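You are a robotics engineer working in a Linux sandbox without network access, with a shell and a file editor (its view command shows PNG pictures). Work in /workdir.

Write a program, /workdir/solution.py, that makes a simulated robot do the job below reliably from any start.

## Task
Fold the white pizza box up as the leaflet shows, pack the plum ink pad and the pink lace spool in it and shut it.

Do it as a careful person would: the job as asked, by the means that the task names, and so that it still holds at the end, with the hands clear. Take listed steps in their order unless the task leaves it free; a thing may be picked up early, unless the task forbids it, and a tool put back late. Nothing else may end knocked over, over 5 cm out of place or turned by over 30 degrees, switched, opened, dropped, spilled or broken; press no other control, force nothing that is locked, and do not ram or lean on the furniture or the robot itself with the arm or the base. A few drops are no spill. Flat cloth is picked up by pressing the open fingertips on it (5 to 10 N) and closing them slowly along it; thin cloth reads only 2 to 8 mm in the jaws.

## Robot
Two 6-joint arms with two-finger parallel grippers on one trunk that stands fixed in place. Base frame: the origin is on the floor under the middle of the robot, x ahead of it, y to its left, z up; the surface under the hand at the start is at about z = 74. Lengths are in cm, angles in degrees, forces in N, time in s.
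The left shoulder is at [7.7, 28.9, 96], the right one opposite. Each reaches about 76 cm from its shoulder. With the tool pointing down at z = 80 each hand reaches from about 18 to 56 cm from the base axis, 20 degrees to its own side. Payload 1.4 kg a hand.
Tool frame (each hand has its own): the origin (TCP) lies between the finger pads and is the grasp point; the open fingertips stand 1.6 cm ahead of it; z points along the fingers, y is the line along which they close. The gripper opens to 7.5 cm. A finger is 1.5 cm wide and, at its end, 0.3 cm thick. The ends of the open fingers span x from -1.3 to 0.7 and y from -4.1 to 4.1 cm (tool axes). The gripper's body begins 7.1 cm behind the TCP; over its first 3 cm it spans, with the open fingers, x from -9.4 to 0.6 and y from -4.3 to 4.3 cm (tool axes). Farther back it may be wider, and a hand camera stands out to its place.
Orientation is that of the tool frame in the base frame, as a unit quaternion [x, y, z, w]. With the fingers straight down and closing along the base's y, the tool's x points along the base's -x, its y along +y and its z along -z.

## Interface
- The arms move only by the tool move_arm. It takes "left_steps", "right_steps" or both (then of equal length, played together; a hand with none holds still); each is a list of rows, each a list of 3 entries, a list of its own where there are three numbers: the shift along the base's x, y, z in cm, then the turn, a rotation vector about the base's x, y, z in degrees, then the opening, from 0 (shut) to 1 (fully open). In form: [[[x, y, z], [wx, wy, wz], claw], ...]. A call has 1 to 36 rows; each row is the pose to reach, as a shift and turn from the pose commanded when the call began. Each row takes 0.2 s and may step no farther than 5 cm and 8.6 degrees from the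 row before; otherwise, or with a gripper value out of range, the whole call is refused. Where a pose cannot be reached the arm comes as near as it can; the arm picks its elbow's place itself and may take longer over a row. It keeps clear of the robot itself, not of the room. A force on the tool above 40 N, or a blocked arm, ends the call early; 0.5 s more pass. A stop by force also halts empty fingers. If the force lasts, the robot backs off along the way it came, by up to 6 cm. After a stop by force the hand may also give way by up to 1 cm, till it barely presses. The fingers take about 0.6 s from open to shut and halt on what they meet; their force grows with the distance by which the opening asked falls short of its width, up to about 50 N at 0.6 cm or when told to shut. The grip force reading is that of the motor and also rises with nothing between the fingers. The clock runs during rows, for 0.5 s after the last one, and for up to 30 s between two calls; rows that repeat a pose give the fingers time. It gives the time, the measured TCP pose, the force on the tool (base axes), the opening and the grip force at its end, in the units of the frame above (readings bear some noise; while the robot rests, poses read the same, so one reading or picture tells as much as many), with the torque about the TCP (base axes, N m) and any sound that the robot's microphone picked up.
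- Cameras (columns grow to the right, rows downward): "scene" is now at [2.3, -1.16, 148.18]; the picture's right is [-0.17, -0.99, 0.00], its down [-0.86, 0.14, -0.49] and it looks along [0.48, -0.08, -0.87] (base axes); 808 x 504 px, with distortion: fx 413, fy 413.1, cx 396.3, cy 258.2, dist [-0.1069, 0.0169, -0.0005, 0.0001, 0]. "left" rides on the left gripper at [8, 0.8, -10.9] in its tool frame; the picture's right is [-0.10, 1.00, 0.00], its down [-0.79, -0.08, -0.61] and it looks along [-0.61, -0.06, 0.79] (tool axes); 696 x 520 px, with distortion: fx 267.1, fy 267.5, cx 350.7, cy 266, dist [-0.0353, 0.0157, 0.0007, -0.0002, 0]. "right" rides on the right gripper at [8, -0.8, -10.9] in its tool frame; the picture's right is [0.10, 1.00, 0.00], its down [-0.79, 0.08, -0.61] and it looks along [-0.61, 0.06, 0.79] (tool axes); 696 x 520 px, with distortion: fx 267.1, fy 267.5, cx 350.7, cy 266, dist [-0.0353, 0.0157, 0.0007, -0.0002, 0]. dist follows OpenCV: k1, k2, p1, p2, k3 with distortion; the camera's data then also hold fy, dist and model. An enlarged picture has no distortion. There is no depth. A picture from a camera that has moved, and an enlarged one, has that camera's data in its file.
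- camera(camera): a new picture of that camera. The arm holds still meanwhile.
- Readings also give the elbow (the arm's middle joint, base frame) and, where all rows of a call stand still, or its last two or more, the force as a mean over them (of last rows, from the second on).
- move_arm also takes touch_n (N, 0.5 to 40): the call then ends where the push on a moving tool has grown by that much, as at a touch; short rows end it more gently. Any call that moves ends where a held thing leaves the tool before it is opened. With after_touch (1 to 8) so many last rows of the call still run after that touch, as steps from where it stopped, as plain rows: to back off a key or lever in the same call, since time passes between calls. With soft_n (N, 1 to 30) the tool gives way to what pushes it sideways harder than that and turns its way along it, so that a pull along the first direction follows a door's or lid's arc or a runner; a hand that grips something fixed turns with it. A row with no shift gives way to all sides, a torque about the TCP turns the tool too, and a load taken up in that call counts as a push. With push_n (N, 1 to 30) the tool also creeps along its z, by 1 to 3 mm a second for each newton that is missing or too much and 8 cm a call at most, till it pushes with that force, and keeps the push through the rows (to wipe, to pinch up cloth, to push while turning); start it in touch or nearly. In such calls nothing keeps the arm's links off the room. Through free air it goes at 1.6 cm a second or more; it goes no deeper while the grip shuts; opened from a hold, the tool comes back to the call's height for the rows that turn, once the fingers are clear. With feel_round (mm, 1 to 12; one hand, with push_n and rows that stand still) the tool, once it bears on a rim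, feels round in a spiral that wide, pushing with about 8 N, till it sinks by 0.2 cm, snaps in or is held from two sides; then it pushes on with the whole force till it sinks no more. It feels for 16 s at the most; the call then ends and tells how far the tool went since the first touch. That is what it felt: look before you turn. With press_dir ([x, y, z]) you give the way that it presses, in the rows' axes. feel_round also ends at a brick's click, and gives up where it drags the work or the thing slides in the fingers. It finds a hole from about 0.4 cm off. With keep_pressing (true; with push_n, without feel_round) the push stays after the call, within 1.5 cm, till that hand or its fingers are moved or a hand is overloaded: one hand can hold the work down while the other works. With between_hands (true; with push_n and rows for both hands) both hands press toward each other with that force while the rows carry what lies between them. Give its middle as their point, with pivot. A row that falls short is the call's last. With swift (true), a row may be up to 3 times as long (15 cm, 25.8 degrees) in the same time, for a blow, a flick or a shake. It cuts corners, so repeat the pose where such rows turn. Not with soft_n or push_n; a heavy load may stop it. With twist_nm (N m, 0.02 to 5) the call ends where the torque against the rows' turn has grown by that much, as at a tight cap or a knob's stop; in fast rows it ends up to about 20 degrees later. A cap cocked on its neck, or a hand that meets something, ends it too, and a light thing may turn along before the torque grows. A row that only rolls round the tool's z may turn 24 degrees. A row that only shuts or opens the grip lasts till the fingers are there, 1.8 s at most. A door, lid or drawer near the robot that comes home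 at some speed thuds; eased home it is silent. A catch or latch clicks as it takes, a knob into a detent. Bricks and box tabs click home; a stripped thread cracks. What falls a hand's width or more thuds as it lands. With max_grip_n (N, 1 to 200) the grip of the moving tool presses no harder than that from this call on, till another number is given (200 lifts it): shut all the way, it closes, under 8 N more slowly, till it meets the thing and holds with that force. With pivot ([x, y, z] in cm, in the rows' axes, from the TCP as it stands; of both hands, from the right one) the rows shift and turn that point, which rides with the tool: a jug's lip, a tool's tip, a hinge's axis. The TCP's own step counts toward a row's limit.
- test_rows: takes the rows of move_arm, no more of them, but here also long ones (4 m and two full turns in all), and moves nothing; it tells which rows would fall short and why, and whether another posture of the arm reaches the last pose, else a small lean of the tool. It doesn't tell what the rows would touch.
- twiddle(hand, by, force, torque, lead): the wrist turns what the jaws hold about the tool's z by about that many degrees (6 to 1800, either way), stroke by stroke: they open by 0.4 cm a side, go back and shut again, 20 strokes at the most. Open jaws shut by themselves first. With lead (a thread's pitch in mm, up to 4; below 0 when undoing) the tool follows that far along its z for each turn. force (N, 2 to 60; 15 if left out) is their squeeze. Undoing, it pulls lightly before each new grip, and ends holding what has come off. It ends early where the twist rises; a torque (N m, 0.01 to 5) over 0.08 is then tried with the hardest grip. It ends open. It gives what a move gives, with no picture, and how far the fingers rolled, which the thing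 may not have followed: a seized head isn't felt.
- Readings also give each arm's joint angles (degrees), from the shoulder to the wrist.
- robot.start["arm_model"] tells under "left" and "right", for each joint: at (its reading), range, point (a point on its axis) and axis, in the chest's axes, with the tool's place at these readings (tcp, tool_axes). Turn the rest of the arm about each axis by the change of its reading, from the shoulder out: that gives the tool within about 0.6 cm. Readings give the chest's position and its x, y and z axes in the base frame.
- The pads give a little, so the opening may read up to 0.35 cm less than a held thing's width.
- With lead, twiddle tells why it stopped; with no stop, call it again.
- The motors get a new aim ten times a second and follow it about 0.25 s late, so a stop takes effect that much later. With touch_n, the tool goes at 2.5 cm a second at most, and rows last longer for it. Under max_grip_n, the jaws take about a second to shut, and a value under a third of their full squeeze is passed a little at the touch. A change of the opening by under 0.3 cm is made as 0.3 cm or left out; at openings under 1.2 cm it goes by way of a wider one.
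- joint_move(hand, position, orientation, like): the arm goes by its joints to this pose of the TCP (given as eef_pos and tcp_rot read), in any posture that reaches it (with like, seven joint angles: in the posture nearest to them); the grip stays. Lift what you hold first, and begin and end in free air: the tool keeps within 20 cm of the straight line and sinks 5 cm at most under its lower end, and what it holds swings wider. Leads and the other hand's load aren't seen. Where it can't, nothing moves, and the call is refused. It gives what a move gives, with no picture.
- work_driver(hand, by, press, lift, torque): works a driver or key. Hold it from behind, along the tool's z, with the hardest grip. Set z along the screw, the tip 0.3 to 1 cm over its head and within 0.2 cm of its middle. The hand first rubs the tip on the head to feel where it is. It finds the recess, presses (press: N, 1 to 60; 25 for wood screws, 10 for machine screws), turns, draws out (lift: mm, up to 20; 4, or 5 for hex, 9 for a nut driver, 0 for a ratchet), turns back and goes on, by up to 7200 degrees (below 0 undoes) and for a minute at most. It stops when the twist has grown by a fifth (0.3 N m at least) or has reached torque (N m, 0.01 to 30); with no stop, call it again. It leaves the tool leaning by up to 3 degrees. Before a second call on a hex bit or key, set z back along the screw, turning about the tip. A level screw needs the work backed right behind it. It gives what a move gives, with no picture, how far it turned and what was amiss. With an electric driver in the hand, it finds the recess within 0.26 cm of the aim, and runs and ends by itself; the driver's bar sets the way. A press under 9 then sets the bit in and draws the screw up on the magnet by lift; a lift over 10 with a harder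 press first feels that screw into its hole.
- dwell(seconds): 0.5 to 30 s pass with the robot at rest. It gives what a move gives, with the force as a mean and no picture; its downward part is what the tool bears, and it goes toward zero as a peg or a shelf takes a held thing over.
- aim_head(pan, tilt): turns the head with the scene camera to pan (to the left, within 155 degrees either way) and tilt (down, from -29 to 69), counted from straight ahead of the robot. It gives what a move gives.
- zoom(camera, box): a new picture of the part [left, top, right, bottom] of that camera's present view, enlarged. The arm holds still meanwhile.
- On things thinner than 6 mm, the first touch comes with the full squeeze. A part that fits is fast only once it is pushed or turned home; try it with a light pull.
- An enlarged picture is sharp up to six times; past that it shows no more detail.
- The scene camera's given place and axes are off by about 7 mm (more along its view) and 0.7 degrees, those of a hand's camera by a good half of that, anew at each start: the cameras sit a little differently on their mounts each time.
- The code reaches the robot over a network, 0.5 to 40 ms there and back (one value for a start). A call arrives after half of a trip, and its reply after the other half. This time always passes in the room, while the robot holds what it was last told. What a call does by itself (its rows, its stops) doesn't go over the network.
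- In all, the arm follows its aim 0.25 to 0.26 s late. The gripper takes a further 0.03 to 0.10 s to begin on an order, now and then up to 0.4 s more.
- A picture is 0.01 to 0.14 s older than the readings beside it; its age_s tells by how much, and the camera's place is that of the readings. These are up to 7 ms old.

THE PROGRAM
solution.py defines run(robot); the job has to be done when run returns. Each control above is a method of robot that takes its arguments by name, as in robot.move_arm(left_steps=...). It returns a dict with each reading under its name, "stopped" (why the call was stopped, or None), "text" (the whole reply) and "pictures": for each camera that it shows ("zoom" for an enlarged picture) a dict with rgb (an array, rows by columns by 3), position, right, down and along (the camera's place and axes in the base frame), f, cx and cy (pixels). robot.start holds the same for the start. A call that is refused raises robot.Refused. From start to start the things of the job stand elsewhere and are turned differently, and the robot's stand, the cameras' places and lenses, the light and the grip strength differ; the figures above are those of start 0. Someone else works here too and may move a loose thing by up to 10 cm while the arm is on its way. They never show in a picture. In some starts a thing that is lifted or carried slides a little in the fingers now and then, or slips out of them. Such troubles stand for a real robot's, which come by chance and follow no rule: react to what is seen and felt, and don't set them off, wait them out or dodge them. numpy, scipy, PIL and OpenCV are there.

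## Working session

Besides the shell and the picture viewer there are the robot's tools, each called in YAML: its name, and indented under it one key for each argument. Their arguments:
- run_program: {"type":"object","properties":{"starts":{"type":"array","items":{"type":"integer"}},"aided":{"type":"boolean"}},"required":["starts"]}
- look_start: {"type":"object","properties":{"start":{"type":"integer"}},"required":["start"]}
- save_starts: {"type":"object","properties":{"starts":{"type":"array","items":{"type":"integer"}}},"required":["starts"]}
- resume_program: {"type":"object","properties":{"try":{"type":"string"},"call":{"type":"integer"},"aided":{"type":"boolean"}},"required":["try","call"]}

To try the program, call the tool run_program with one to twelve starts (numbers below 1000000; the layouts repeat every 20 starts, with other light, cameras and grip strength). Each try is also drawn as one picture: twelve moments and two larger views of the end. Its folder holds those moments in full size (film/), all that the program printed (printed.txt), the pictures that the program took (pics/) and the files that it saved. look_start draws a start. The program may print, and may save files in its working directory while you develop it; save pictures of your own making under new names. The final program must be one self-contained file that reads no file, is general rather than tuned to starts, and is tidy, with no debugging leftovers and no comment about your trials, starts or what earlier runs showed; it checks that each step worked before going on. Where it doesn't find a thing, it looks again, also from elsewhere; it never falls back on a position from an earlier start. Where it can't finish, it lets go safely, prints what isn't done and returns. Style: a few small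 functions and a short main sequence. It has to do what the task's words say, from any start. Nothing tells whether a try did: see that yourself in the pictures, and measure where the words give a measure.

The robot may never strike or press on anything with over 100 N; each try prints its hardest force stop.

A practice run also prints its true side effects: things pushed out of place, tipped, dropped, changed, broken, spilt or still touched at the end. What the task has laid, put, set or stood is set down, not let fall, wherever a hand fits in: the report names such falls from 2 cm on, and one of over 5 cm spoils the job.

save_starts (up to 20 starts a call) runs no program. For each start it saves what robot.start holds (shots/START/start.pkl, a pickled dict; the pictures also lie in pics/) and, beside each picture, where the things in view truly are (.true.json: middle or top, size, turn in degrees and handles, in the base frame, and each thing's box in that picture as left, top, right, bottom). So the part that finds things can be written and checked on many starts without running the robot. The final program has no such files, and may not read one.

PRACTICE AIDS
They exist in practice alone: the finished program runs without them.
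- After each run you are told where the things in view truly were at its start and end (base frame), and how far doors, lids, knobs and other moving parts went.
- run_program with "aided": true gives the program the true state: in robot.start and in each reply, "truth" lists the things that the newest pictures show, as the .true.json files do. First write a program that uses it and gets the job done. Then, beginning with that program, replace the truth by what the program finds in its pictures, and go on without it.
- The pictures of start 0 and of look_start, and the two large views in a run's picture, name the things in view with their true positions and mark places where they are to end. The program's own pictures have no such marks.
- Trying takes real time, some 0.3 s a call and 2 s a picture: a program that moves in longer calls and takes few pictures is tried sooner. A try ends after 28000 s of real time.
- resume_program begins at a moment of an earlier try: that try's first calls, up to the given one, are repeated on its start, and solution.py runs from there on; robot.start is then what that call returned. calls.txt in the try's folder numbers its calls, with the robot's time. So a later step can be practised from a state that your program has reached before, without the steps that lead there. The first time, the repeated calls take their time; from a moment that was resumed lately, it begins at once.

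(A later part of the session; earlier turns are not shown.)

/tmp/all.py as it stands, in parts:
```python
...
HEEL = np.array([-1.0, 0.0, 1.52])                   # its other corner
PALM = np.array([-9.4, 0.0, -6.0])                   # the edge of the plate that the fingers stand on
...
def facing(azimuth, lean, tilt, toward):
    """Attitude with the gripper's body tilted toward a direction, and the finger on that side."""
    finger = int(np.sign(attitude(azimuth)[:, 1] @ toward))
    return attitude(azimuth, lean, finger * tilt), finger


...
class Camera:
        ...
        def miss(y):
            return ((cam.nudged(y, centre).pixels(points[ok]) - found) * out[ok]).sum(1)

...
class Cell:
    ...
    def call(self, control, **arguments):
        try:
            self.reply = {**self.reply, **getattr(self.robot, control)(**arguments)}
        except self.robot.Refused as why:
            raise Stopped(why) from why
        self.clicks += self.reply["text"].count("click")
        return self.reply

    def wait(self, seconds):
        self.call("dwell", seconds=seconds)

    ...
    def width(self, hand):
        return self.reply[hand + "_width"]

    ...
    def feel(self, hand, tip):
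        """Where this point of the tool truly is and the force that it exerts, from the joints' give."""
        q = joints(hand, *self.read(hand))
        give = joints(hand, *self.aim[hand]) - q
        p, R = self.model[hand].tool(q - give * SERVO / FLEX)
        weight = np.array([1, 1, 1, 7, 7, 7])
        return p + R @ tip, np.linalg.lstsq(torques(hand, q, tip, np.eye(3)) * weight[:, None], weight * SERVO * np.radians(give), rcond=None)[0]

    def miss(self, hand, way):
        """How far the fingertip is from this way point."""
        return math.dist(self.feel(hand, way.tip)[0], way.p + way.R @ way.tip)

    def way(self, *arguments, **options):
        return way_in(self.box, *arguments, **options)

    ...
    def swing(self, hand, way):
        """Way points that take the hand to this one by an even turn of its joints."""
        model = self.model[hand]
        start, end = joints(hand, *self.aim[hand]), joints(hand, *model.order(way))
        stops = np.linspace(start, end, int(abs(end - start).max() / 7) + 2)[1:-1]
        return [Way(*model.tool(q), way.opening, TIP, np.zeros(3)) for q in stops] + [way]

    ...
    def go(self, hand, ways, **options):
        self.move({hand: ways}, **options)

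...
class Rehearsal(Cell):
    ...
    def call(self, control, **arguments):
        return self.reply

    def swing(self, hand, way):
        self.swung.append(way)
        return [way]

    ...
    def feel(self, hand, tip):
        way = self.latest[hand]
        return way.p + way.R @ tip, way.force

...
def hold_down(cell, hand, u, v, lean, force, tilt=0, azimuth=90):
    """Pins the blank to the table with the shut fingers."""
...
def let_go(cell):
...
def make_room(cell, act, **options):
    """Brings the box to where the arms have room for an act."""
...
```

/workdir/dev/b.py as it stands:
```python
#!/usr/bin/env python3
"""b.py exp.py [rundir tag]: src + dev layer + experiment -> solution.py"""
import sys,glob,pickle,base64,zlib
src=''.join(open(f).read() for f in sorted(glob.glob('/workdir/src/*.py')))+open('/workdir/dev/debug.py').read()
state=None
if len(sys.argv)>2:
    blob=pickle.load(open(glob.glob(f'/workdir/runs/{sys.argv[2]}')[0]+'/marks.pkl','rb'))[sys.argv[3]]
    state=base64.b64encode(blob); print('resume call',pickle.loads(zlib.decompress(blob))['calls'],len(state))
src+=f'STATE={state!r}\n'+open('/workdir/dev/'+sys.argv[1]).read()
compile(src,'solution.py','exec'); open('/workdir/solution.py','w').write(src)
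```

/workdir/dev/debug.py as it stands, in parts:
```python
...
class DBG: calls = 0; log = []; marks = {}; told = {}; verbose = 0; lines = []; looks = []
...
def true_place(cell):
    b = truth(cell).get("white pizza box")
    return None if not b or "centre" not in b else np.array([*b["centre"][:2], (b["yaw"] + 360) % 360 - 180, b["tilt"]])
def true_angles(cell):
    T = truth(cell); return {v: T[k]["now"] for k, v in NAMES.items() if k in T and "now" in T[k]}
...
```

View /workdir/runs/098_start42/film.png

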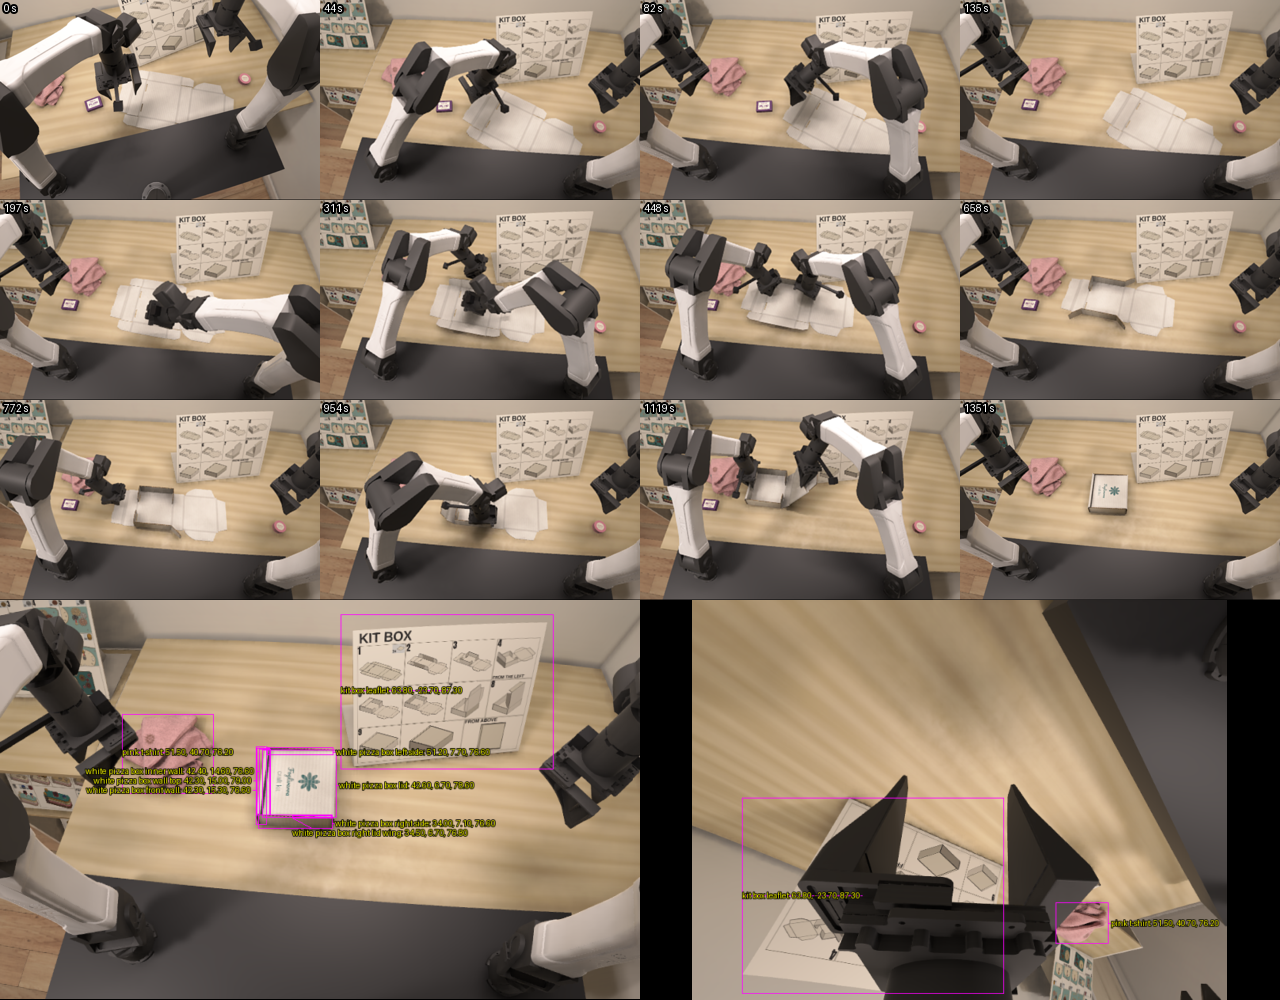

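```bash
cd /workdir && cat dev/lockcmp.py; cat dev/tr.sh; dev/tr.sh 098_start40 311 445 | grep -v "hold_down\|let_go\|park" | cut -c1-170
```

```text
import sys,glob,pickle,numpy as np
exec(open('/workdir/dev/load.py').read().split('\n')[0]) if 0 else None
NAMES={"front wall":"f","wall top":"t","inner wall":"i"}
for d in sorted(sum((glob.glob(f'/workdir/runs/{p}*') for p in sys.argv[1:]),[])):
    try: log,_=pickle.load(open(d+'/log.pkl','rb'))
    except Exception as e: continue
    out=[]
    for n,control,where,aim,r in log:
        if where.startswith('press<roll') or where.startswith('roll_front'):
            t=r.get('truth') or []; T={x['name'].replace('white pizza box ',''):x for x in (t['things'] if isinstance(t,dict) else t)}
            if control!='move_arm' or 'left the tool' in (r['stopped'] or ''): continue
            out.append(('P' if where[0]=='p' else 's')+f"{np.linalg.norm(r['left_wrist_force']):.0f}w{r['left_width']:.1f}:"+'/'.join(f"{T[k]['now']:.0f}" for k in NAMES if k in T)+('*' if 'click' in r['text'] else '')+('!' if r['stopped'] else ''))
    if out: print(d[-11:],' '.join(out[2:-1][:16]))
#!/bin/bash
# tr.sh run lo hi [exclude]
awk -v lo=$2 -v hi=$3 '{n=substr($1,2)+0} $1~/^#/{keep=(n>=lo&&n<=hi)} keep' /workdir/runs/$1*/trace.txt | grep -v "${4:-touch\|hold_down\|park\|stop_hold\|MARK}" | sed 's/STOP stopped in row \([0-9]*\) (\([a-z]*\) hand): the held thing left.*/left-tool \1 \2/; s/roll_front/rf/; s/raise_front/Rf/; s/\. /  /g; s/  */ /g' | cut -c1-150
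#311 look [40.9 6.2 3.3] [-0.3 0.4 0.3] fit 0.99 inner=27/12 front=48/52
== raise the front wall #297-311 at [41 6 3.] front=48/52 inner=27/12 
#312 pinch_wall<carry<make_room L[-8.25 -0.27 12.31]|4 w4.0 [41.2 5.8 3 0 ]
#313 look [40.9 6.2 3.3] [-0.3 0.4 0.3] fit 0.99
#314 pinch_wall<carry<make_room L[-8.44 -0.36 4.25]|2 w0.2 [41.2 5.8 3 0 ]
#315 pinch_wall<carry<make_room L[-8.44 -0.37 4.25]|3 w0.2 [41.2 5.8 3 0 ]
#316 carry<make_room L[-9.8 -0.97 4.25]|1 w0.2 [39.9 5.9 8 0 ]
#317 release_wall<carry<make_ro L[-8.46 -0.23 12.07]|3 w3.0 [39.9 5.9 8 0 ]
#319 look [39.6 6.3 8.4] [-0.3 0.4 0.4] fit 0.99
#321 look [39.6 6.3 8.4] [-0.3 0.4 0.4] fit 0.99
#325 rf L[-5.45 20.49 4.74]|4 w4.0 [39.9 6.1 8 0 ]
#326 rf L[-5.35 9.48 6.62]|5 w4.7 [39.9 6.1 8 0 ] front=90
#327 rf L[-4.81 6.14 5.37]|30 w3.3 [39.9 6.1 8 0 ] ffe=107 nfe=107 top=64 inner=50
#329 rf L[-5.36 8.93 6.14]|3 w4.8 [39.9 6.1 8 0 ] ffe=90 nfe=90 front=80 top=36 inner=37
#330 rf L[-4.89 6.71 4.83]|6 w3.4 [39.7 6.3 7 0 ] front=89 top=66 inner=67
#330 rf left-tool 22 left
#331 rf L[-4.71 6.46 3.8 ]|16 w3.1 R[-1.63 -3.97 1.65]|21 w0.0 [39.7 6.3 7 0 ] front=90 inner=76
#332 press<rf L[-4.83 6.78 3.44]|8 w2.6 [39.7 6.3 7 0 ] top=69 inner=84
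#333 press<rf L[-4.95 7.1 3.63]|3 w2.6 [39.6 6.2 7 0 ] front=89
#333 press<rf left-tool 4 left
#334 press<rf L[-4.86 6.98 3.57]|5 w2.6 R[-1.64 -3.85 1.63]|20 w0.0 [39.7 6.2 7 0 ]
#339 press<rf L[-4.74 6.75 3.67]|0 w2.1 [39.9 5.6 7 0 ] inner=91
#339 press<rf left-tool 3 left
#340 press<rf L[-4.66 7.35 3.91]|2 w0.8 [40 5.7 8 0 ] inner=110
#340 press<rf left-tool 13 left
#341 press<rf L[-4.71 7.4 3.89]|3 w0.8 [39.9 5.7 8 0 ]
#342 press<rf L[-4.91 7.37 3.32]|22 w1.8 [39.9 5.6 8 0 ] top=71 inner=108
#343 press<rf L[-4.78 7.36 3.97]|5 w0.9 [39.8 5.7 8 0 ] inner=110
#344 press<rf L[-5.23 7.36 3.39]|26 w1.8 [39.8 5.5 8 0 ] inner=108
#345 press<rf L[-4.81 7.35 3.95]|4 w0.9 [39.6 5.6 8 0 ] inner=110
#346 press<rf L[-5.5 7.45 3.48]|29 w1.8 [39.3 5.5 8 0 ] inner=107
#347 press<rf L[-4.75 7.34 3.92]|5 w1.0 [39.3 5.6 8 0 ]
#348 press<rf L[-5.23 7.37 3.12]|29 w1.8 [39.3 5.4 8 0 ]
#349 press<rf L[-4.69 7.24 4.03]|4 w0.9 [39.4 5.5 8 0 ] inner=109
#350 press<rf L[-5.53 7.44 3.16]|29 w1.8 [39 5.4 8 0 ] inner=107
#351 rf L[-5 6.44 14.64]|3 w5.9 [39 4.8 8 0 ]
#354 look [38.9 5.2 8.2] [-0.1 0.4 0.2] fit 1.00 front=91/90
== lock the inner wall #311-354 at [39 5 8.] front=91/90 NOT DONE
#356 look [38.9 5.3 8.2] [-0.1 0.5 0.2] fit 1.00
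#360 rf L[-5.4 20.59 4.78]|4 w4.0 [39.1 5.1 8 0 ]
#361 rf L[-5.37 9.49 6.57]|3 w4.7 [39.1 5.1 8 0 ]
#362 rf L[-4.71 6.8 4.04]|1 w2.9 [39 5 8 0.] front=87 top=56 inner=93
#362 rf left-tool 24 left
#363 rf L[-4.48 6.22 3.5 ]|10 w3.0 R[-1.61 -4.02 1.66]|24 w0.0 [39.1 5 8 0 ] front=90 inner=91
#364 press<rf L[-4.82 6.96 3.52]|4 w2.5 [38.9 5 7 0 ] front=88 top=65
#364 press<rf left-tool 10 left
#365 press<rf L[-4.69 6.66 3.39]|11 w2.6 R[-1.62 -3.84 1.63]|21 w0.0 [38.9 5 7 0 ] front=90 top=68 inner=86
#366 press<rf L[-4.76 6.89 3.45]|8 w2.6 [38.9 5 7 0 ] front=89
#371 press<rf L[-4.54 6.99 3.58]|5 w0.9 [39.2 4.2 8 1 ] inner=111
#372 press<rf L[-4.85 6.95 3.2 ]|27 w1.7 [39.2 4.1 7 0 ] top=70 inner=108
#373 press<rf L[-4.69 6.96 3.64]|1 w0.8 [39.3 4.3 8 1 ] front=90 top=67 inner=113
#373 press<rf left-tool 17 left
#374 press<rf L[-4.71 7.31 3.74]|2 w0.8 [39.2 4.6 8 0 ]
#375 press<rf L[-5.06 7.29 3.36]|27 w1.8 [39.2 4.4 7 0 ] top=70 inner=107
#376 press<rf L[-4.76 7.33 3.95]|4 w0.9 [39.3 4.6 8 0 ] top=65 inner=115
#377 press<rf L[-5.29 7.45 3.36]|29 w1.8 [39.2 4.6 8 0 ] top=71 inner=108
#378 press<rf L[-4.71 7.28 3.89]|3 w1.0 [39.1 4.6 7 0 ]
#379 press<rf L[-5.27 7.47 3.09]|29 w1.7 [39.1 4.5 7 0 ]
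#380 press<rf L[-4.78 7.36 3.93]|5 w0.9 [39 4.6 7 0 ] inner=110
#381 press<rf L[-5.55 7.57 3.15]|29 w1.7 [38.7 4.6 8 0 ] inner=107
#382 rf L[-4.99 6.41 14.55]|3 w6.0 [38.7 3.8 7 0 ]
#385 look [38.6 4.2 7.7] [-0.1 0.4 0.7] fit 1.00 front=90/90
== lock the inner wall #354-385 at [39 4 8.] front=90/90 NOT DONE
#387 look [38.6 4.2 7.5] [-0.1 0.4 0.5] fit 1.00
#391 rf L[-5.38 20.59 4.75]|5 w4.0 [38.8 4 7 0 ]
#392 rf L[-5.42 9.4 6.61]|2 w4.7 [38.8 4 7 0 ] inner=109
#393 rf L[-4.7 6.72 4.07]|2 w2.9 [38.7 3.9 8 0 ] front=87 top=55 inner=94
#393 rf left-tool 24 left
#394 rf L[-4.48 6.19 3.43]|9 w3.0 R[-1.69 -4.07 1.68]|19 w0.0 [38.7 3.9 8 0 ] front=90
#395 press<rf L[-4.58 6.53 3.39]|10 w2.6 [38.7 3.9 8 0 ] top=66 inner=89
#396 press<rf L[-4.68 6.72 3.47]|3 w2.6 [38.7 3.9 8 0 ]
#401 press<rf L[-4.42 6.96 3.65]|4 w0.9 [38.9 3.2 7 1 ] front=90 inner=113
#402 press<rf L[-4.73 6.9 3.28]|26 w1.7 [38.8 3.1 7 0 ] top=70 inner=107
#403 press<rf L[-4.44 6.91 3.67]|4 w0.9 [39.1 3.2 7 1 ] top=65 inner=115
#404 press<rf L[-4.88 6.96 3.15]|28 w1.8 [39 3 8 0.] top=71 inner=108
#405 press<rf L[-4.54 6.99 3.67]|4 w0.9 [38.9 3.3 7 0 ] inner=110
#406 press<rf L[-5.1 7.1 3.13]|29 w1.8 [38.8 3.1 7 0 ] inner=107
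#407 press<rf L[-4.46 6.91 3.72]|2 w0.9 [38.8 3.2 7 0 ] top=67 inner=112
#408 press<rf L[-4.94 6.99 2.89]|30 w1.7 [38.9 3 7 0 ] top=71 inner=107
#409 press<rf L[-4.51 6.97 3.62]|1 w0.9 [38.8 3.2 7 0 ] inner=110
#410 press<rf L[-5.03 7 2.73]|30 w1.7 [38.8 2.9 7 0 ] inner=107
#411 rf L[-4.72 6.09 14.35]|3 w6.0 [38.9 2.2 7 0 ]
#414 look [38.8 2.6 7 ] [-0.1 0.4 0 ] fit 1.00 front=90/90
== lock the inner wall #385-414 at [39 3 7.] front=90/90 NOT DONE
#416 look [38.8 2.6 7 ] [-0.1 0.4 0 ] fit 1.00
#420 rf L[-5.48 20.6 4.7 ]|4 w4.0 [39 2.5 7 0 ] top=70 inner=109
#421 rf L[-5.39 9.42 6.64]|3 w4.7 [39 2.5 7 0 ]
#422 rf L[-4.93 6.96 4.99]|2 w3.4 [38.9 2.2 7 0 ] front=82 top=49 inner=84
#422 rf left-tool 18 left
#423 rf L[-4.98 6.58 4.61]|2 w3.3 R[-1.3 -3.8 2.15]|4 w0.0 [38.8 2.2 7 0 ] front=85 top=52 inner=89
#423 rf left-tool 9 left
#424 rf L[-4.85 6.56 4.04]|3 w2.9 R[-1.26 -3.72 2.14]|2 w0.0 [38.8 2.2 7 0 ] front=87 top=55 inner=94
#424 rf left-tool 7 left
#425 rf L[-4.55 5.97 3.55]|16 w3.0 R[-1.57 -3.98 1.72]|18 w0.0 [38.8 2.1 7 0 ] front=90 inner=93
#426 press<rf L[-4.83 6.68 3.61]|3 w2.5 [38.7 2.1 7 0 ] front=88 top=65 inner=91
#426 press<rf left-tool 16 left
#427 press<rf L[-4.69 6.34 3.54]|5 w2.6 R[-1.61 -3.87 1.68]|18 w0.0 [38.7 2 7 0 ] front=90 top=61
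#428 press<rf L[-4.71 6.67 3.58]|3 w2.6 [38.7 2 7 0 ] front=88 inner=93
#433 press<rf L[-4.58 6.94 3.7 ]|5 w0.9 [38.8 1.5 6 1 ] front=90 top=65 inner=114
#434 press<rf L[-4.72 6.88 3.62]|3 w0.8 [38.8 1.5 6 1 ]
#434 press<rf left-tool 10 left
#435 press<rf L[-4.95 7.1 3.27]|25 w1.8 [38.8 1.5 6 0 ] top=69 inner=108
#436 press<rf L[-4.71 7.38 3.85]|2 w0.9 [38.8 2 6 0 ] top=64 inner=115
#437 press<rf L[-5.1 7.41 3.04]|27 w1.7 [38.8 1.8 7 0 ] top=89 inner=91 heard: click, click
#438 press<rf L[-4.88 7.19 3.44]|6 w1.7 [38.8 1.8 6 0 ]
#439 rf L[-5.01 6.53 14.4 ]|3 w5.9 [38.8 1.7 6 0 ]
#442 look [38.7 2.1 6.8] [-0.1 0.4 0.8] fit 1.00 front=90/89
== lock the inner wall #414-442 at [39 2 7.] front=90/89 
#443 pinch_wall<carry<make_room L[-0.85 7.59 10.93]|5 w4.0 [38.8 1.7 6 0 ]
#444 look [38.8 2.1 6.6] [-0 0.4 0.6] fit 1.00
#445 pinch_wall<carry<make_room L[-0.66 7.52 2.97]|1 w0.9 [38.8 1.6 6 0 ]
```

```bash
cd /workdir && python3 dev/lockcmp.py 092 094 095 096 097 098 | cut -c1-330; grep -h "wall top turns" -o runs/09[2-8]*/printed.txt | wc -l; ls runs/098_start40
```

```text
092_start21 s28w3.2:91/72/42 s2w4.8:77/47/26 s11w3.0:90/97/44 P6w2.5:90/97/56 P4w2.5:90/98/56 P3w1.0:90/70/108 P19w1.7:90/69/109 P1w1.0:90/70/109 P24w1.7:90/70/109 P1w0.9:90/70/110 P23w1.7:91/91/89* P4w1.8:89/91/88
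092_start34 s29w3.1:91/58/61 s4w4.8:80/36/36 s11w2.9:90/69/78 P7w2.6:89/73/80 P9w2.6:89/73/80 P6w0.9:90/70/110 P20w1.8:91/89/91* P2w1.9:89/89/90
092_start36 s15w3.0:91/99/40 P8w2.5:91/97/56 P3w2.4:91/98/56 P2w1.0:90/70/108 P20w1.7:91/88/91* P5w1.8:89/89/90
092_start39 s16w2.9:90/98/42 P8w2.5:90/97/55 P2w2.5:90/98/55 P1w1.1:90/70/105 P23w1.8:90/70/107 P0w0.9:90/70/110 P25w1.8:91/90/90* P5w1.8:89/90/89
094_start20 s29w3.2:91/62/54 s2w4.8:80/37/37 s12w2.9:91/76/69 P6w2.6:90/90/62 P3w2.6:90/90/63 P5w1.0:90/70/109 P20w1.8:91/89/90* P3w1.8:90/90/90
094_start29 s29w3.3:91/62/53 s5w4.6:81/37/41 s12w2.9:90/67/80 P10w2.6:90/69/84 P3w2.6:90/69/84 P3w0.9:90/69/111 P23w1.8:90/71/108 P5w0.9:90/71/109 P25w1.8:91/89/90* P5w1.8:89/89/90
094_start32 s27w3.2:91/60/58 s3w4.8:78/36/41 s16w2.9:90/68/79 P11w2.6:90/87/66 P5w2.6:88/86/68 P4w0.9:90/70/110 P21w1.8:91/89/90* P2w1.8:89/89/90
094_start38 s13w2.9:90/73/73 P5w2.5:90/89/65 P4w2.5:90/89/66 P6w0.8:90/70/110 P22w1.8:91/89/90* P5w1.8:89/89/90
095_start31 s10w3.0:90/94/49 P5w2.5:90/97/55 P2w2.5:90/98/56 P5w1.0:90/70/109 P25w1.7:90/69/109 P5w0.9:90/70/110 P25w1.7:91/89/90* P3w1.8:89/89/90
095_start44 s30w3.3:91/71/38 s4w4.8:80/39/28 s14w3.0:90/94/52 P4w2.5:90/97/57 P2w2.5:90/97/57 P5w0.9:90/70/109 P21w1.8:91/89/90* P1w1.8:89/89/90
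096_start33 s11w3.1:91/98/37 P15w2.6:91/97/54 P2w2.5:91/98/54 P1w1.1:90/70/105 P24w1.7:90/70/109 P4w0.9:90/70/110 P23w1.7:91/89/90* P2w1.8:89/89/90
096_start35 s24w3.1:91/57/68 s3w4.8:80/35/39 s11w3.0:90/66/82 P14w2.5:90/67/88 P8w2.5:90/66/89 P3w0.8:90/69/111 P4w1.3:89/68/105! s1w4.0:52/39/65 s6w4.0:52/39/65
096_start48 s30w3.2:91/61/55 s2w4.5:78/36/40 s15w2.9:90/67/81 P12w2.5:90/72/84 P5w2.5:89/71/84 P4w0.9:90/69/111 P25w1.8:90/71/108 P4w0.9:90/87/94* P27w1.8:91/90/90 P3w1.9:89/90/89
096_start57 s8w3.0:90/97/46 P11w2.6:90/97/55 P4w2.5:90/98/55 P3w1.1:90/70/105 P19w1.8:90/70/107 P2w1.0:90/70/109 P25w1.7:90/70/109 P5w0.9:90/70/110 P24w1.8:91/90/90* P2w1.8:89/90/90
097_start33 s13w3.1:91/93/44 P11w2.6:91/97/55 P7w2.5:91/98/55 P4w1.0:90/70/106 P23w1.8:90/69/107 P5w1.0:90/70/109 P24w1.7:90/69/110 P5w0.9:90/70/110 P26w1.8:91/90/90* P5w1.8:89/90/89
097_start35 s30w3.3:91/65/49 s1w4.8:79/37/37 s10w3.0:90/67/78 P8w2.5:89/73/82 P5w2.5:89/72/83 P5w0.9:90/69/111 P24w1.7:90/70/106 P1w0.9:90/67/113 P28w1.7:90/70/107 P5w0.9:90/66/114 P29w1.7:90/70/108 P3w0.9:90/66/114 P28w1.7:91/89/90* P1w1.8:89/89/90
097_start45 s26w3.2:91/62/57 s2w4.8:78/43/32 s12w3.0:91/86/58 P6w2.7:91/94/58 P2w2.6:90/95/58 P6w0.9:90/71/109 P20w1.8:91/90/90* P4w1.8:89/90/90
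097_start46 s30w3.2:91/65/50 s3w4.8:77/42/30 s12w2.9:90/90/54 P8w2.5:90/97/56 P2w2.5:90/97/56 P2w0.8:90/70/110 P19w1.8:91/90/90* P0w1.9:89/90/90
098_start40 s30w3.3:91/64/50 s3w4.8:80/36/37 s16w3.1:90/67/76 P8w2.6:90/69/84 P5w2.6:90/68/85 P3w0.8:90/70/110 P22w1.8:90/71/108 P5w0.9:90/70/110 P26w1.8:90/71/108 P4w0.9:90/70/110 P29w1.8:90/71/107 P5w1.0:90/70/108 P29w1.8:90/72/107 P4w0.9:90/71/109 P29w1.8:90/71/107 s3w5.9:90/71/108
098_start41 s31w3.3:91/61/54 s3w4.8:79/36/38 s13w3.0:90/68/75 P6w2.6:88/76/79 P6w2.5:89/76/80 P4w0.8:90/71/110 P19w1.8:91/86/94* P2w1.9:89/89/90
098_start42 s29w3.2:91/64/52 s3w4.5:80/45/30 s9w2.9:90/92/53 P7w2.5:90/97/58 P3w2.5:90/97/58 P3w0.9:90/71/109 P22w1.8:91/88/91* P2w1.8:89/88/91
098_start50 s15w3.1:91/66/69 P4w2.5:90/67/87 P6w2.5:90/66/88 P4w0.9:90/67/112 P21w1.7:90/68/104 P3w0.9:90/63/117 P25w1.8:90/71/108 P5w0.9:90/70/110 P28w1.8:90/71/108 P3w1.0:90/70/109 P29w1.7:90/72/107 P1w0.9:90/70/110 P31w1.7:90/71/107 s2w6.0:90/70/108 s1w4.0:90/70/109 s4w4.7:90/70/109
098_start52 s28w3.2:91/64/50 s3w4.6:81/39/30 s10w3.0:90/92/54 P5w2.6:90/97/56 P8w2.6:90/97/56 P5w1.0:90/70/108 P23w1.7:90/70/109 P5w1.0:90/70/109 P27w1.7:90/69/109 P4w0.9:90/70/110 P26w1.7:91/90/90* P4w1.8:89/90/89
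098_start66 s12w3.0:91/95/40 P7w2.5:91/98/55 P5w2.5:90/98/55 P2w0.9:90/70/109 P22w1.7:90/70/109 P3w0.9:90/70/110 P24w1.7:91/90/89* P1w1.8:89/90/89
0
calls.txt
film
film.png
log.pkl
marks.pkl
pics
printed.txt
solution.py
trace.txt
```

```bash
cd /workdir && dev/tr.sh 098_start50 364 432 | grep -v "hold_down\|let_go\|park\|carry" | cut -c1-130; cat dev/x2.py
```

```text
#364 look [34.8 4.7 -0.7] [1.1 -1.2 -0.7] fit 1.00 inner=26/15 front=48/52
== raise the front wall #350-364 at [35 5 -1.] front=48/52 inner=26/15 
#366 look [34.8 4.3 -0.7] [1.1 -1.6 -0.7] fit 1.00
#372 look [37.6 5.5 -3.7] [1.1 -1.2 -0.7] fit 1.00
#374 look [37.6 5.5 -3.9] [1.1 -1.2 -0.9] fit 0.99
#377 rf L[-5.52 20.47 4.84]|5 w4.0 [36.5 6.7 -3 0 ]
#378 rf L[-5.46 9.29 6.69]|4 w4.7 [36.5 6.8 -3 0 ] front=90 inner=16
#379 rf L[-4.84 6.25 4.29]|15 w3.1 [36.5 6.7 -3 0 ] ffe=94 nfe=94 top=66 inner=69
#380 press<rf L[-5.24 6.91 3.44]|1 w2.5 [36.5 6.7 -4 0 ] ffe=90 nfe=90 inner=88
#380 press<rf left-tool 9 left
#381 press<rf L[-5.13 6.69 3.4 ]|4 w2.5 R[-1.24 -4.32 1.4 ]|20 w0.0 [36.5 6.7 -4 0 ]
#382 press<rf L[-5.07 6.79 3.48]|6 w2.5 [36.5 6.7 -4 0 ]
#387 press<rf L[-4.64 6.99 3.82]|4 w0.9 [36.9 5.8 -4 1 ] top=67 inner=112
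#388 press<rf L[-5.37 6.83 3.37]|21 w1.7 [36.3 6 -3 0 ] inner=104
#389 press<rf L[-4.73 7.11 3.77]|3 w0.9 [36.9 6 -3 1 ] top=63 inner=117
#390 press<rf L[-5.05 7.12 3.35]|3 w0.9 [36.8 6.2 -3 1 ] top=70 inner=110
#390 press<rf left-tool 11 left
#391 press<rf L[-5.06 7.15 2.98]|25 w1.8 [36.8 6 -3 0 ] inner=108
#392 press<rf L[-4.66 7.37 3.65]|5 w0.9 [36.7 6.3 -4 0 ] inner=110
#393 press<rf L[-4.99 7.34 2.97]|28 w1.8 [36.6 6.1 -4 0 ] top=71 inner=108
#394 press<rf L[-4.7 7.35 3.75]|3 w1.0 [36.5 6.3 -4 0 ] top=70 inner=109
#395 press<rf L[-4.88 7.44 3.21]|2 w1.0 [36.5 6.4 -4 0 ]
#395 press<rf left-tool 9 left
#396 press<rf L[-4.95 7.41 3.18]|9 w1.0 [36.5 6.4 -4 0 ]
#396 press<rf left-tool 8 left
#397 press<rf L[-5.22 7.55 2.71]|29 w1.7 [36.5 6.3 -4 0 ] top=72 inner=107
#398 press<rf L[-4.87 7.3 3.5 ]|1 w0.9 [36.5 6.3 -4 0 ] top=70 inner=110
#399 press<rf L[-5.38 7.41 2.61]|31 w1.7 [36.3 6.1 -4 0 ] top=71 inner=107
#400 rf L[-5 6.41 14.22]|2 w6.0 [36.3 6.1 -4 0 ]
#403 look [37.5 4.8 -4.9] [1.2 -1.3 -0.9] fit 1.00 front=87/90
== lock the inner wall #364-403 at [38 5 -5.] front=87/90 NOT DONE
#405 look [37.5 4.7 -5.1] [1.2 -1.4 -1.1] fit 1.00
#408 rf L[-5.41 20.46 4.83]|1 w4.0 [36.4 6.3 -4 0 ]
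#409 rf L[-5.32 9.28 6.56]|4 w4.7 [36.4 6.3 -4 0 ]
#410 rf L[-4.74 7.05 4.79]|2 w3.2 [36.3 5.9 -4 0 ] front=83 top=49 inner=85
#410 rf left-tool 19 left
#411 rf L[-4.63 6.6 3.79]|2 w2.8 R[-0.92 -3.9 1.83]|2 w0.0 [36.2 5.7 -4 0 ] front=87 top=54 inner=96
#411 rf left-tool 11 left
#412 rf L[-4.33 5.94 3.53]|10 w2.9 R[-0.98 -4.34 1.36]|18 w0.0 [36.2 5.6 -4 0 ] front=90 top=53 inner=93
#413 press<rf L[-4.52 6.37 3.15]|7 w2.4 [36.2 5.6 -4 0 ] top=63
#414 press<rf L[-4.44 6.44 3.32]|5 w2.5 [36.2 5.6 -4 0 ] top=58 inner=97
#419 press<rf L[-4.47 6.93 3.67]|4 w0.9 [36.1 5.1 -5 1 ] front=90 top=62 inner=117
#420 press<rf L[-4.7 6.8 2.91]|21 w1.8 [36 5 -5 0.] top=69 inner=107
#421 press<rf L[-4.35 6.82 3.69]|1 w0.9 [36.4 5 -4 0 ] top=63 inner=116 back=-1
#422 press<rf L[-4.51 6.76 2.58]|20 w1.8 [36.4 4.9 -4 0 ] top=86 inner=94 heard: click, click
#423 press<rf L[-4.45 6.64 2.97]|2 w1.8 [36.4 4.8 -4 0 ]
#424 rf L[-4.74 5.98 14.28]|2 w6.0 [36.4 4.8 -4 0 ]
#427 look [37.5 3.5 -4.9] [1.1 -1.3 -0.9] fit 1.00 front=87/89
== lock the inner wall #403-427 at [38 3 -5.] front=87/89 
#429 look [37.6 3.5 -4.9] [1.2 -1.3 -0.9] fit 1.00
def experiment(cell):
    DBG.verbose = 0
    do_job(cell)
```

```bash
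cd /workdir && cat > dev/lockx.py <<'EOF'
def lock_parts(cell):
    def at(v, w, opening, tilt, force=(0, 0), u=-4.5, part=HEEL):
        R, outer = facing(180, np.interp(tilt, (10, 50), (-25, -5)), tilt, Y)
        return cell.way((u, v, w), R, opening, outer, (0, *force), part)
    def show(tag):
        A = true_angles(cell); tip, f = cell.feel("left", PALM)
        print(tag, "w%.2f g%.0f |%.0f" % (cell.width("left"), cell.reply["left_grip_force"], np.linalg.norm(cell.reply["left_wrist_force"])), np.round(cell.box[1].T @ f), "/".join(f"{A[k]:.1f}" for k in ("front", "top", "inner") if k in A), "tilt", true_place(cell)[3] if true_place(cell) is not None else "", "CLICK" if cell.clicks else "")
    def press(inward, *stops, split=True):
        for group in ([[s] for s in stops] if split else [stops]):
            cell.go("left", [at(8.04, w, opening, 0, (-inward, -down), 6.3, PALM) for w, opening, down in group for _ in range(4)], cm=0.6); show(group[-1])
    def sweep_over():
        sweep = ((3.3, 4.7, 62, (-10, -4)), (3.3, 4.5, 45, (-8, -7)), (3.3, 4.1, 30, (-7, -8)), (3.3, 3.7, 15, (-7, -8)),
                 (3.2, 3.4, 0, (-7, -8)), (2.7, 3.3, 0, (-7, -8)), (2.2, 3.0, 0, (-7, -8)))
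        hold_down(cell, "right", -1.5, -3.5, 36, (0, 4, -15), -24, 140)
        cell.go("left", cell.swing("left", at(22, 8, 4, 56)) + [at(20, 2.2, 4, 62)], max_grip_n=200)
        cell.go("left", [at(15.5, 2.2, 4, 62, (-1, 0)), at(12, 2.9, 4.4, 62, (-4, 0)), at(9.5, 3.3, 4.7, 62, (-6, -1))], cm=0.8)
        for _ in range(4):
            cell.go("left", [at(8.04, *stop) for stop in sweep for _ in range(2)], cm=0.8, deg=5); show("sweep")
            if cell.miss("left", at(8.04, *sweep[-1])) < 1.4: break
            cell.wait(3)
            cell.go("left", [at(8.6, *stop[:3], (-2, 0)) for stop in sweep[-2::-1]], cm=1.2)
    return at, show, press, sweep_over
EOF
cat dev/lockx.py > dev/x9.py; cat >> dev/x9.py <<'EOF'
def experiment(cell):
    DBG.verbose = 0
    make_room(cell, partial(roll_front, attempt=0))
    at, show, press, sweep_over = lock_parts(cell)
    sweep_over()
    press(6, (5.3, 3, 12), (5.15, 2.6, 19), (5.3, 2.6, 5))
    press(1, (5.3, 2.6, 4))
    let_go(cell)
    for narrowest, hardest in ((0.85, 24), (0.85, 28), (0.7, 31), (0.95, 33), (0.5, 33)):
        with suppress(Stopped):
            press(1, (5.4, 2.2, 1), (5.5, 1.6, 0), (5.5, narrowest, 0), (5.5, narrowest, 0), split=False)
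            press(1, (5.3, narrowest, 9), (5.15, narrowest, 16), (5.05, narrowest, hardest), (5.1, 1.8, hardest))
        if cell.clicks: break
    cam = cell.call("camera", camera="left")
EOF
python3 dev/b.py x9.py 098_start40 "raise the front wall"
```

```text
resume call 311 89128
```

resume_program:
  try: "098_start40"
  call: 311
  aided: true

```text
start 40: the program ran to its end; ended at 886 s after 57 calls; force stops 0; side effects: kit box inner is still touched; kit box roll is still touched; picture: runs/099_start40/film.png
truly, at the start (base frame, cm): white pizza box middle [41.7, 3.4, 74.1], turned -176.0 degrees; plum ink pad middle [51.4, 29.0, 74.8], turned -57.0 degrees; white pizza box inside top [41.7, 3.2, 74.3], turned -176.0 degrees; pink lace spool middle [51.1, -40.3, 74.9], turned -86.0 degrees; white pizza box right lid wing middle [33.2, -17.7, 74.1], turned to 0.0 degrees (shut 90.0, open 0.0); white pizza box lid middle [43.2, -16.7, 74.1], turned to 0.0 degrees (shut 90.0, open 0.0); white pizza box right back ear middle [31.4, -7.7, 74.1], turned to 0.0 degrees (shut 90.0, open 0.0); white pizza box lid flap middle [43.9, -26.0, 74.1], turned to 0.0 degrees (shut 90.0, open 0.0); white pizza box back wall middle [42.5, -6.9, 74.1], turned to -0.0 degrees (shut 90.0, open 0.0); white pizza box left lid wing middle [53.2, -16.2, 74.1], turned to 0.0 degrees (shut 90.0, open 0.0); white pizza box right side middle [30.6, 2.6, 74.1], turned to 0.0 degrees (shut 90.0, open 0.0); white pizza box left back ear middle [53.5, -6.0, 74.1], turned to 0.0 degrees (shut 90.0, open 0.0); white pizza box left side middle [52.7, 4.2, 74.1], turned to 0.0 degrees (shut 90.0, open 0.0); white pizza box right front ear middle [29.9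, 13.0, 74.1], turned to -0.0 degrees (shut 90.0, open 0.0); white pizza box front wall middle [40.9, 13.7, 74.1], turned to -0.0 degrees (shut 90.0, open 0.0); white pizza box inner wall middle [40.5, 19.1, 74.1], turned to 0.0 degrees (shut 90.0, open 0.0)
truly, at the end (base frame, cm): white pizza box middle [38.9, 5.6, 74.1], turned -172.0 degrees; plum ink pad middle [49.4, 42.5, 74.8], turned -90.0 degrees; white pizza box inside top [39.0, 5.4, 74.3], turned -172.0 degrees; pink lace spool middle [51.1, -40.3, 74.9], turned -86.0 degrees; white pizza box right front ear middle [32.3, 12.3, 76.5], turned to 89.6 degrees (shut 90.0, open 0.0); white pizza box inner wall middle [38.0, 12.7, 76.8], turned to 107.3 degrees (shut 90.0, open 0.0); white pizza box front wall middle [37.9, 13.4, 76.6], turned to 89.8 degrees (shut 90.0, open 0.0); white pizza box wall top middle [37.9, 13.1, 79.1], turned to 71.4 degrees (shut 90.0, open 0.0); white pizza box right side middle [30.4, 4.4, 76.6], turned to 91.8 degrees (shut 90.0, open 0.0); white pizza box left front ear middle [43.5, 13.8, 76.5], turned to 89.6 degrees (shut 90.0, open 0.0); white pizza box left side middle [47.4, 6.7, 76.6], turned to 91.8 degrees (shut 90.0, open 0.0); white pizza box right back ear middle [34.1, -2.8, 76.5], turned to 89.0 degrees (shut 90.0, open 0.0); white pizza box left back ear middle [45.8, -1.2, 76.5], turned to 89.4 degrees (shut 90.0, open 0.0); white pizza box back wall middle [40.3, -4.7, 74.2], turned to 0.3 degrees (shut 90.0, open 0.0); white pizza box lid middle [41.6, -14.4, 74.2], turned to -0.4 degrees (shut 90.0, open 0.0); white pizza box right lid wing middle [31.7, -16.0, 74.2], turned to 1.3 degrees (shut 90.0, open 0.0)
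truly, parts that move: white pizza box right lid wing turns from 90 (shut) to 0 (open) degrees: 0 at the start, 0 to 4.5 on the way, 1.3 at the end; white pizza box lid turns from 90 (shut) to 0 (open) degrees: 0 at the start, -0.4 to 5.9 on the way, -0.4 at the end; white pizza box right back ear turns from 90 (shut) to 0 (open) degrees: 0 at the start, -71.5 to 152 on the way, 89 at the end; white pizza box lid flap turns from 90 (shut) to 0 (open) degrees: 0 at the start, 0 to 0 on the way, 0 at the end; white pizza box back wall turns from 90 (shut) to 0 (open) degrees: -0 at the start, -1.5 to 13.4 on the way, 0.3 at the end; white pizza box left lid wing turns from 90 (shut) to 0 (open) degrees: 0 at the start, 0 to 4.9 on the way, 1.3 at the end; white pizza box right side turns from 90 (shut) to 0 (open) degrees: 0 at the start, 0 to 158.6 on the way, 91.8 at the end; white pizza box left back ear turns from 90 (shut) to 0 (open) degrees: 0 at the start, -72.1 to 152.5 on the way, 89.4 at the end
sweep w3.25 g14 |30 [  6.  -9. -28.] 91.2/60.2/54.6 tilt 0.0 
sweep w2.94 g6 |14 [ 5. -9. -8.] 90.2/68.7/76.3 tilt 0.0 
(5.3, 3, 12) w2.91 g4 |15 [ 0. -6. -7.] 90.0/68.6/80.5 tilt 0.0 
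(5.15, 2.6, 19) w2.66 g7 |20 [  0.  -6. -16.] 89.9/69.6/83.1 tilt 0.0 
(5.3, 2.6, 5) w2.63 g6 |8 [ 1. -5. -1.] 89.8/69.8/83.1 tilt 0.0 
(5.3, 2.6, 4) w2.55 g3 |6 [ 0. -1. -0.] 89.4/70.4/83.9 tilt 0.0 
(5.5, 0.85, 0) w0.92 g7 |5 [0. 0. 1.] 90.0/69.6/110.4 tilt 0.0 
(5.3, 0.85, 9) w0.92 g7 |6 [ 0. -0. -6.] 90.0/69.5/110.5 tilt 0.0 
(5.15, 0.85, 16) w0.92 g7 |13 [  0.  -0. -14.] 90.0/69.4/110.5 tilt 0.0 
(5.05, 0.85, 24) w0.92 g7 |23 [  1.  -0. -22.] 90.0/69.7/110.2 tilt 0.0 
(5.1, 1.8, 24) w1.79 g0 |23 [ -0.  -3. -22.] 89.8/70.8/107.9 tilt 0.0 
(5.5, 0.85, 0) w0.92 g7 |4 [ 0. -0.  2.] 90.0/70.2/109.8 tilt 0.0 
(5.3, 0.85, 9) w0.92 g7 |7 [ 1. -0. -8.] 90.0/70.1/109.9 tilt 0.0 
(5.15, 0.85, 16) w0.92 g8 |14 [  1.  -0. -14.] 89.9/69.9/110.0 tilt 0.0 
(5.05, 0.85, 28) w0.92 g7 |26 [  1.  -1. -25.] 89.9/70.2/109.9 tilt 0.0 
(5.1, 1.8, 28) w1.79 g0 |25 [  1.  -3. -24.] 89.7/71.4/107.3 tilt 0.0 
(5.5, 0.7, 0) w0.87 g32 |1 [ 0. -0.  1.] 90.0/69.9/110.1 tilt 0.0 
(5.3, 0.7, 9) w0.87 g32 |10 [ 0. -0. -9.] 90.0/69.8/110.3 tilt 0.0 
(5.15, 0.7, 16) w0.87 g32 |18 [  1.  -0. -17.] 90.0/69.7/110.3 tilt 0.0 
(5.05, 0.7, 31) w0.87 g32 |29 [  1.  -1. -28.] 90.0/69.9/110.2 tilt 1.0 
(5.1, 1.8, 31) w1.71 g0 |28 [  1.  -4. -27.] 89.8/71.4/107.3 tilt 0.0 
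(5.5, 0.95, 0) w0.92 g4 |3 [ 0. -0. -1.] 90.1/67.6/111.9 tilt 0.0 
(5.3, 0.95, 9) w0.92 g3 |6 [ 1. -0. -8.] 90.1/67.7/111.9 tilt 0.0 
(5.15, 0.95, 16) w0.95 g4 |14 [  1.  -0. -14.] 90.0/68.3/111.3 tilt 0.0 
(5.05, 0.95, 33) w0.95 g4 |28 [  1.  -1. -27.] 89.9/70.5/109.2 tilt 0.0 
(5.1, 1.8, 33) w1.79 g0 |28 [  1.  -4. -26.] 89.8/71.5/107.2 tilt 0.0 
(5.5, 0.5, 0) w0.87 g34 |2 [ 0. -0.  2.] 90.0/70.2/109.9 tilt 0.0 
(5.3, 0.5, 9) w0.87 g34 |9 [ 0. -0. -9.] 90.0/70.0/110.1 tilt 0.0 
(5.15, 0.5, 16) w0.87 g34 |17 [  1.  -0. -17.] 90.0/69.9/110.2 tilt 1.0 
(5.05, 0.5, 33) w0.87 g34 |31 [  1.  -0. -28.] 90.0/69.9/110.1 tilt 1.0 
(5.1, 1.8, 33) w1.71 g0 |29 [  1.  -4. -27.] 89.8/71.4/107.3 tilt 0.0 
calls 368 real 211s
```

```bash
cd /workdir && cat dev/lockx.py > dev/x9.py; cat >> dev/x9.py <<'EOF'
def experiment(cell):
    DBG.verbose = 0
    make_room(cell, partial(roll_front, attempt=0))
    at, show, press, sweep_over = lock_parts(cell)
    sweep_over()
    with suppress(Stopped):
        press(8, (5.3, 3, 12), (5.15, 3, 22), (5.1, 3, 27), (5.1, 2.6, 27), (5.1, 2.2, 27), (5.1, 2.2, 27), (5.1, 2.2, 31), (5.1, 1.9, 31), (5.3, 2.6, 5))
    press(1, (5.3, 2.6, 4))
    let_go(cell)
    for narrowest, hardest, inward in ((0.85, 24, 1), (0.85, 28, 8), (0.85, 31, 12)):
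        with suppress(Stopped):
            press(1, (5.4, 2.2, 1), (5.5, 1.6, 0), (5.5, narrowest, 0), (5.5, narrowest, 0), split=False)
            press(1, (5.3, narrowest, 9), (5.15, narrowest, 16), split=False)
            press(inward, (5.05, narrowest, hardest), (5.1, 1.8, hardest))
        if cell.clicks: break
EOF
python3 dev/b.py x9.py 098_start40 "raise the front wall"
```

```text
resume call 311 89128
```

resume_program:
  try: "098_start40"
  call: 311
  aided: true

```text
start 40: the program ran to its end; ended at 862 s after 45 calls; force stops 0; side effects: kit box roll is still touched; picture: runs/100_start40/film.png
truly, at the start (base frame, cm): white pizza box middle [41.7, 3.4, 74.1], turned -176.0 degrees; plum ink pad middle [51.4, 29.0, 74.8], turned -57.0 degrees; white pizza box inside top [41.7, 3.2, 74.3], turned -176.0 degrees; pink lace spool middle [51.1, -40.3, 74.9], turned -86.0 degrees; white pizza box right lid wing middle [33.2, -17.7, 74.1], turned to 0.0 degrees (shut 90.0, open 0.0); white pizza box lid middle [43.2, -16.7, 74.1], turned to 0.0 degrees (shut 90.0, open 0.0); white pizza box right back ear middle [31.4, -7.7, 74.1], turned to 0.0 degrees (shut 90.0, open 0.0); white pizza box lid flap middle [43.9, -26.0, 74.1], turned to 0.0 degrees (shut 90.0, open 0.0); white pizza box back wall middle [42.5, -6.9, 74.1], turned to -0.0 degrees (shut 90.0, open 0.0); white pizza box left lid wing middle [53.2, -16.2, 74.1], turned to 0.0 degrees (shut 90.0, open 0.0); white pizza box right side middle [30.6, 2.6, 74.1], turned to 0.0 degrees (shut 90.0, open 0.0); white pizza box left back ear middle [53.5, -6.0, 74.1], turned to 0.0 degrees (shut 90.0, open 0.0); white pizza box left side middle [52.7, 4.2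, 74.1], turned to 0.0 degrees (shut 90.0, open 0.0); white pizza box right front ear middle [29.9, 13.0, 74.1], turned to -0.0 degrees (shut 90.0, open 0.0); white pizza box front wall middle [40.9, 13.7, 74.1], turned to -0.0 degrees (shut 90.0, open 0.0); white pizza box inner wall middle [40.5, 19.1, 74.1], turned to 0.0 degrees (shut 90.0, open 0.0)
truly, at the end (base frame, cm): white pizza box middle [40.0, 5.4, 74.1], turned -171.0 degrees; plum ink pad middle [49.4, 42.5, 74.8], turned -90.0 degrees; white pizza box inside top [40.0, 5.2, 74.3], turned -171.0 degrees; pink lace spool middle [51.1, -40.3, 74.9], turned -86.0 degrees; white pizza box right front ear middle [33.2, 11.9, 76.5], turned to 91.0 degrees (shut 90.0, open 0.0); white pizza box front wall middle [38.8, 13.2, 76.6], turned to 90.7 degrees (shut 90.0, open 0.0); white pizza box inner wall middle [38.9, 12.4, 76.6], turned to 91.6 degrees (shut 90.0, open 0.0); white pizza box wall top middle [38.8, 12.8, 79.0], turned to 87.6 degrees (shut 90.0, open 0.0); white pizza box right side middle [31.5, 4.0, 76.6], turned to 91.6 degrees (shut 90.0, open 0.0); white pizza box left front ear middle [44.4, 13.7, 76.5], turned to 91.0 degrees (shut 90.0, open 0.0); white pizza box right back ear middle [35.3, -3.1, 76.5], turned to 89.0 degrees (shut 90.0, open 0.0); white pizza box left side middle [48.5, 6.7, 76.6], turned to 91.6 degrees (shut 90.0, open 0.0); white pizza box left back ear middle [47.0, -1.2, 76.5], turned to 89.5 degrees (shut 90.0, open 0.0); white pizza box back wall middle [41.6, -4.8, 74.2], turned to 0.0 degrees (shut 90.0, open 0.0); white pizza box lid middle [43.1, -14.5, 74.2], turned to -0.0 degrees (shut 90.0, open 0.0); white pizza box right lid wing middle [33.2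, -16.4, 74.2], turned to 1.3 degrees (shut 90.0, open 0.0)
truly, parts that move: white pizza box right lid wing turns from 90 (shut) to 0 (open) degrees: 0 at the start, 0 to 1.3 on the way, 1.3 at the end; white pizza box lid turns from 90 (shut) to 0 (open) degrees: 0 at the start, -0.4 to 0.1 on the way, -0 at the end; white pizza box right back ear turns from 90 (shut) to 0 (open) degrees: 0 at the start, 0 to 89.4 on the way, 89 at the end; white pizza box lid flap turns from 90 (shut) to 0 (open) degrees: 0 at the start, 0 to 0 on the way, 0 at the end; white pizza box back wall turns from 90 (shut) to 0 (open) degrees: -0 at the start, -1 to 0.6 on the way, 0 at the end; white pizza box left lid wing turns from 90 (shut) to 0 (open) degrees: 0 at the start, 0 to 1.3 on the way, 1.3 at the end; white pizza box right side turns from 90 (shut) to 0 (open) degrees: 0 at the start, 0 to 92 on the way, 91.6 at the end; white pizza box left back ear turns from 90 (shut) to 0 (open) degrees: 0 at the start, 0 to 89.8 on the way, 89.5 at the end
sweep w3.25 g15 |30 [  6.  -9. -28.] 91.2/61.8/53.9 tilt 0.0 
sweep w2.94 g6 |15 [ 5. -9. -8.] 90.3/67.9/76.7 tilt 0.0 
(5.3, 3, 12) w2.88 g4 |13 [ 1. -8. -8.] 90.2/67.4/80.9 tilt 0.0 
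(5.15, 3, 22) w2.88 g4 |25 [  1.  -9. -19.] 90.1/68.9/79.6 tilt 0.0 
(5.1, 3, 27) w2.88 g4 |31 [  1. -10. -24.] 89.9/70.7/78.0 tilt 0.0 
(5.1, 2.6, 27) w2.72 g12 |29 [  1.  -9. -24.] 89.7/71.0/80.8 tilt 0.0 
(5.1, 2.2, 27) w2.30 g9 |29 [  1.  -9. -24.] 89.4/72.3/85.5 tilt 0.0 
(5.1, 2.2, 27) w2.30 g9 |27 [  1.  -9. -24.] 89.3/72.8/85.0 tilt 0.0 
(5.1, 2.2, 31) w2.32 g10 |31 [  1.  -9. -27.] 89.2/73.5/84.4 tilt 0.0 
(5.1, 1.9, 31) w2.10 g14 |30 [  1.  -9. -26.] 89.0/74.0/87.0 tilt 0.0 
(5.3, 2.6, 5) w2.69 g5 |15 [ 1. -7. -1.] 89.5/71.5/80.1 tilt 0.0 
(5.3, 2.6, 4) w2.66 g3 |6 [ 1. -1.  0.] 89.5/71.1/81.3 tilt 0.0 
(5.5, 0.85, 0) w0.84 g42 |2 [ 0. -0.  2.] 90.0/69.5/110.6 tilt 0.0 
(5.15, 0.85, 16) w0.84 g42 |15 [  1.  -0. -14.] 90.0/69.5/110.6 tilt 1.0 
(5.05, 0.85, 24) w0.84 g42 |23 [  1.  -1. -22.] 90.0/69.4/110.6 tilt 1.0 
(5.1, 1.8, 24) w1.82 g0 |24 [ -0.  -3. -22.] 89.8/70.8/107.9 tilt 0.0 
(5.5, 0.85, 0) w0.95 g6 |5 [ 0. -0.  2.] 89.9/70.3/109.3 tilt 0.0 
(5.15, 0.85, 16) w0.95 g6 |15 [  1.  -0. -14.] 89.9/69.8/109.8 tilt 0.0 
(5.05, 0.85, 28) w0.92 g6 |28 [  1.  -8. -26.] 89.9/70.6/109.3 tilt 0.0 
(5.1, 1.8, 28) w1.74 g0 |26 [  1.  -9. -23.] 90.7/87.6/91.6 tilt 0.0 CLICK
calls 356 real 188s
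```

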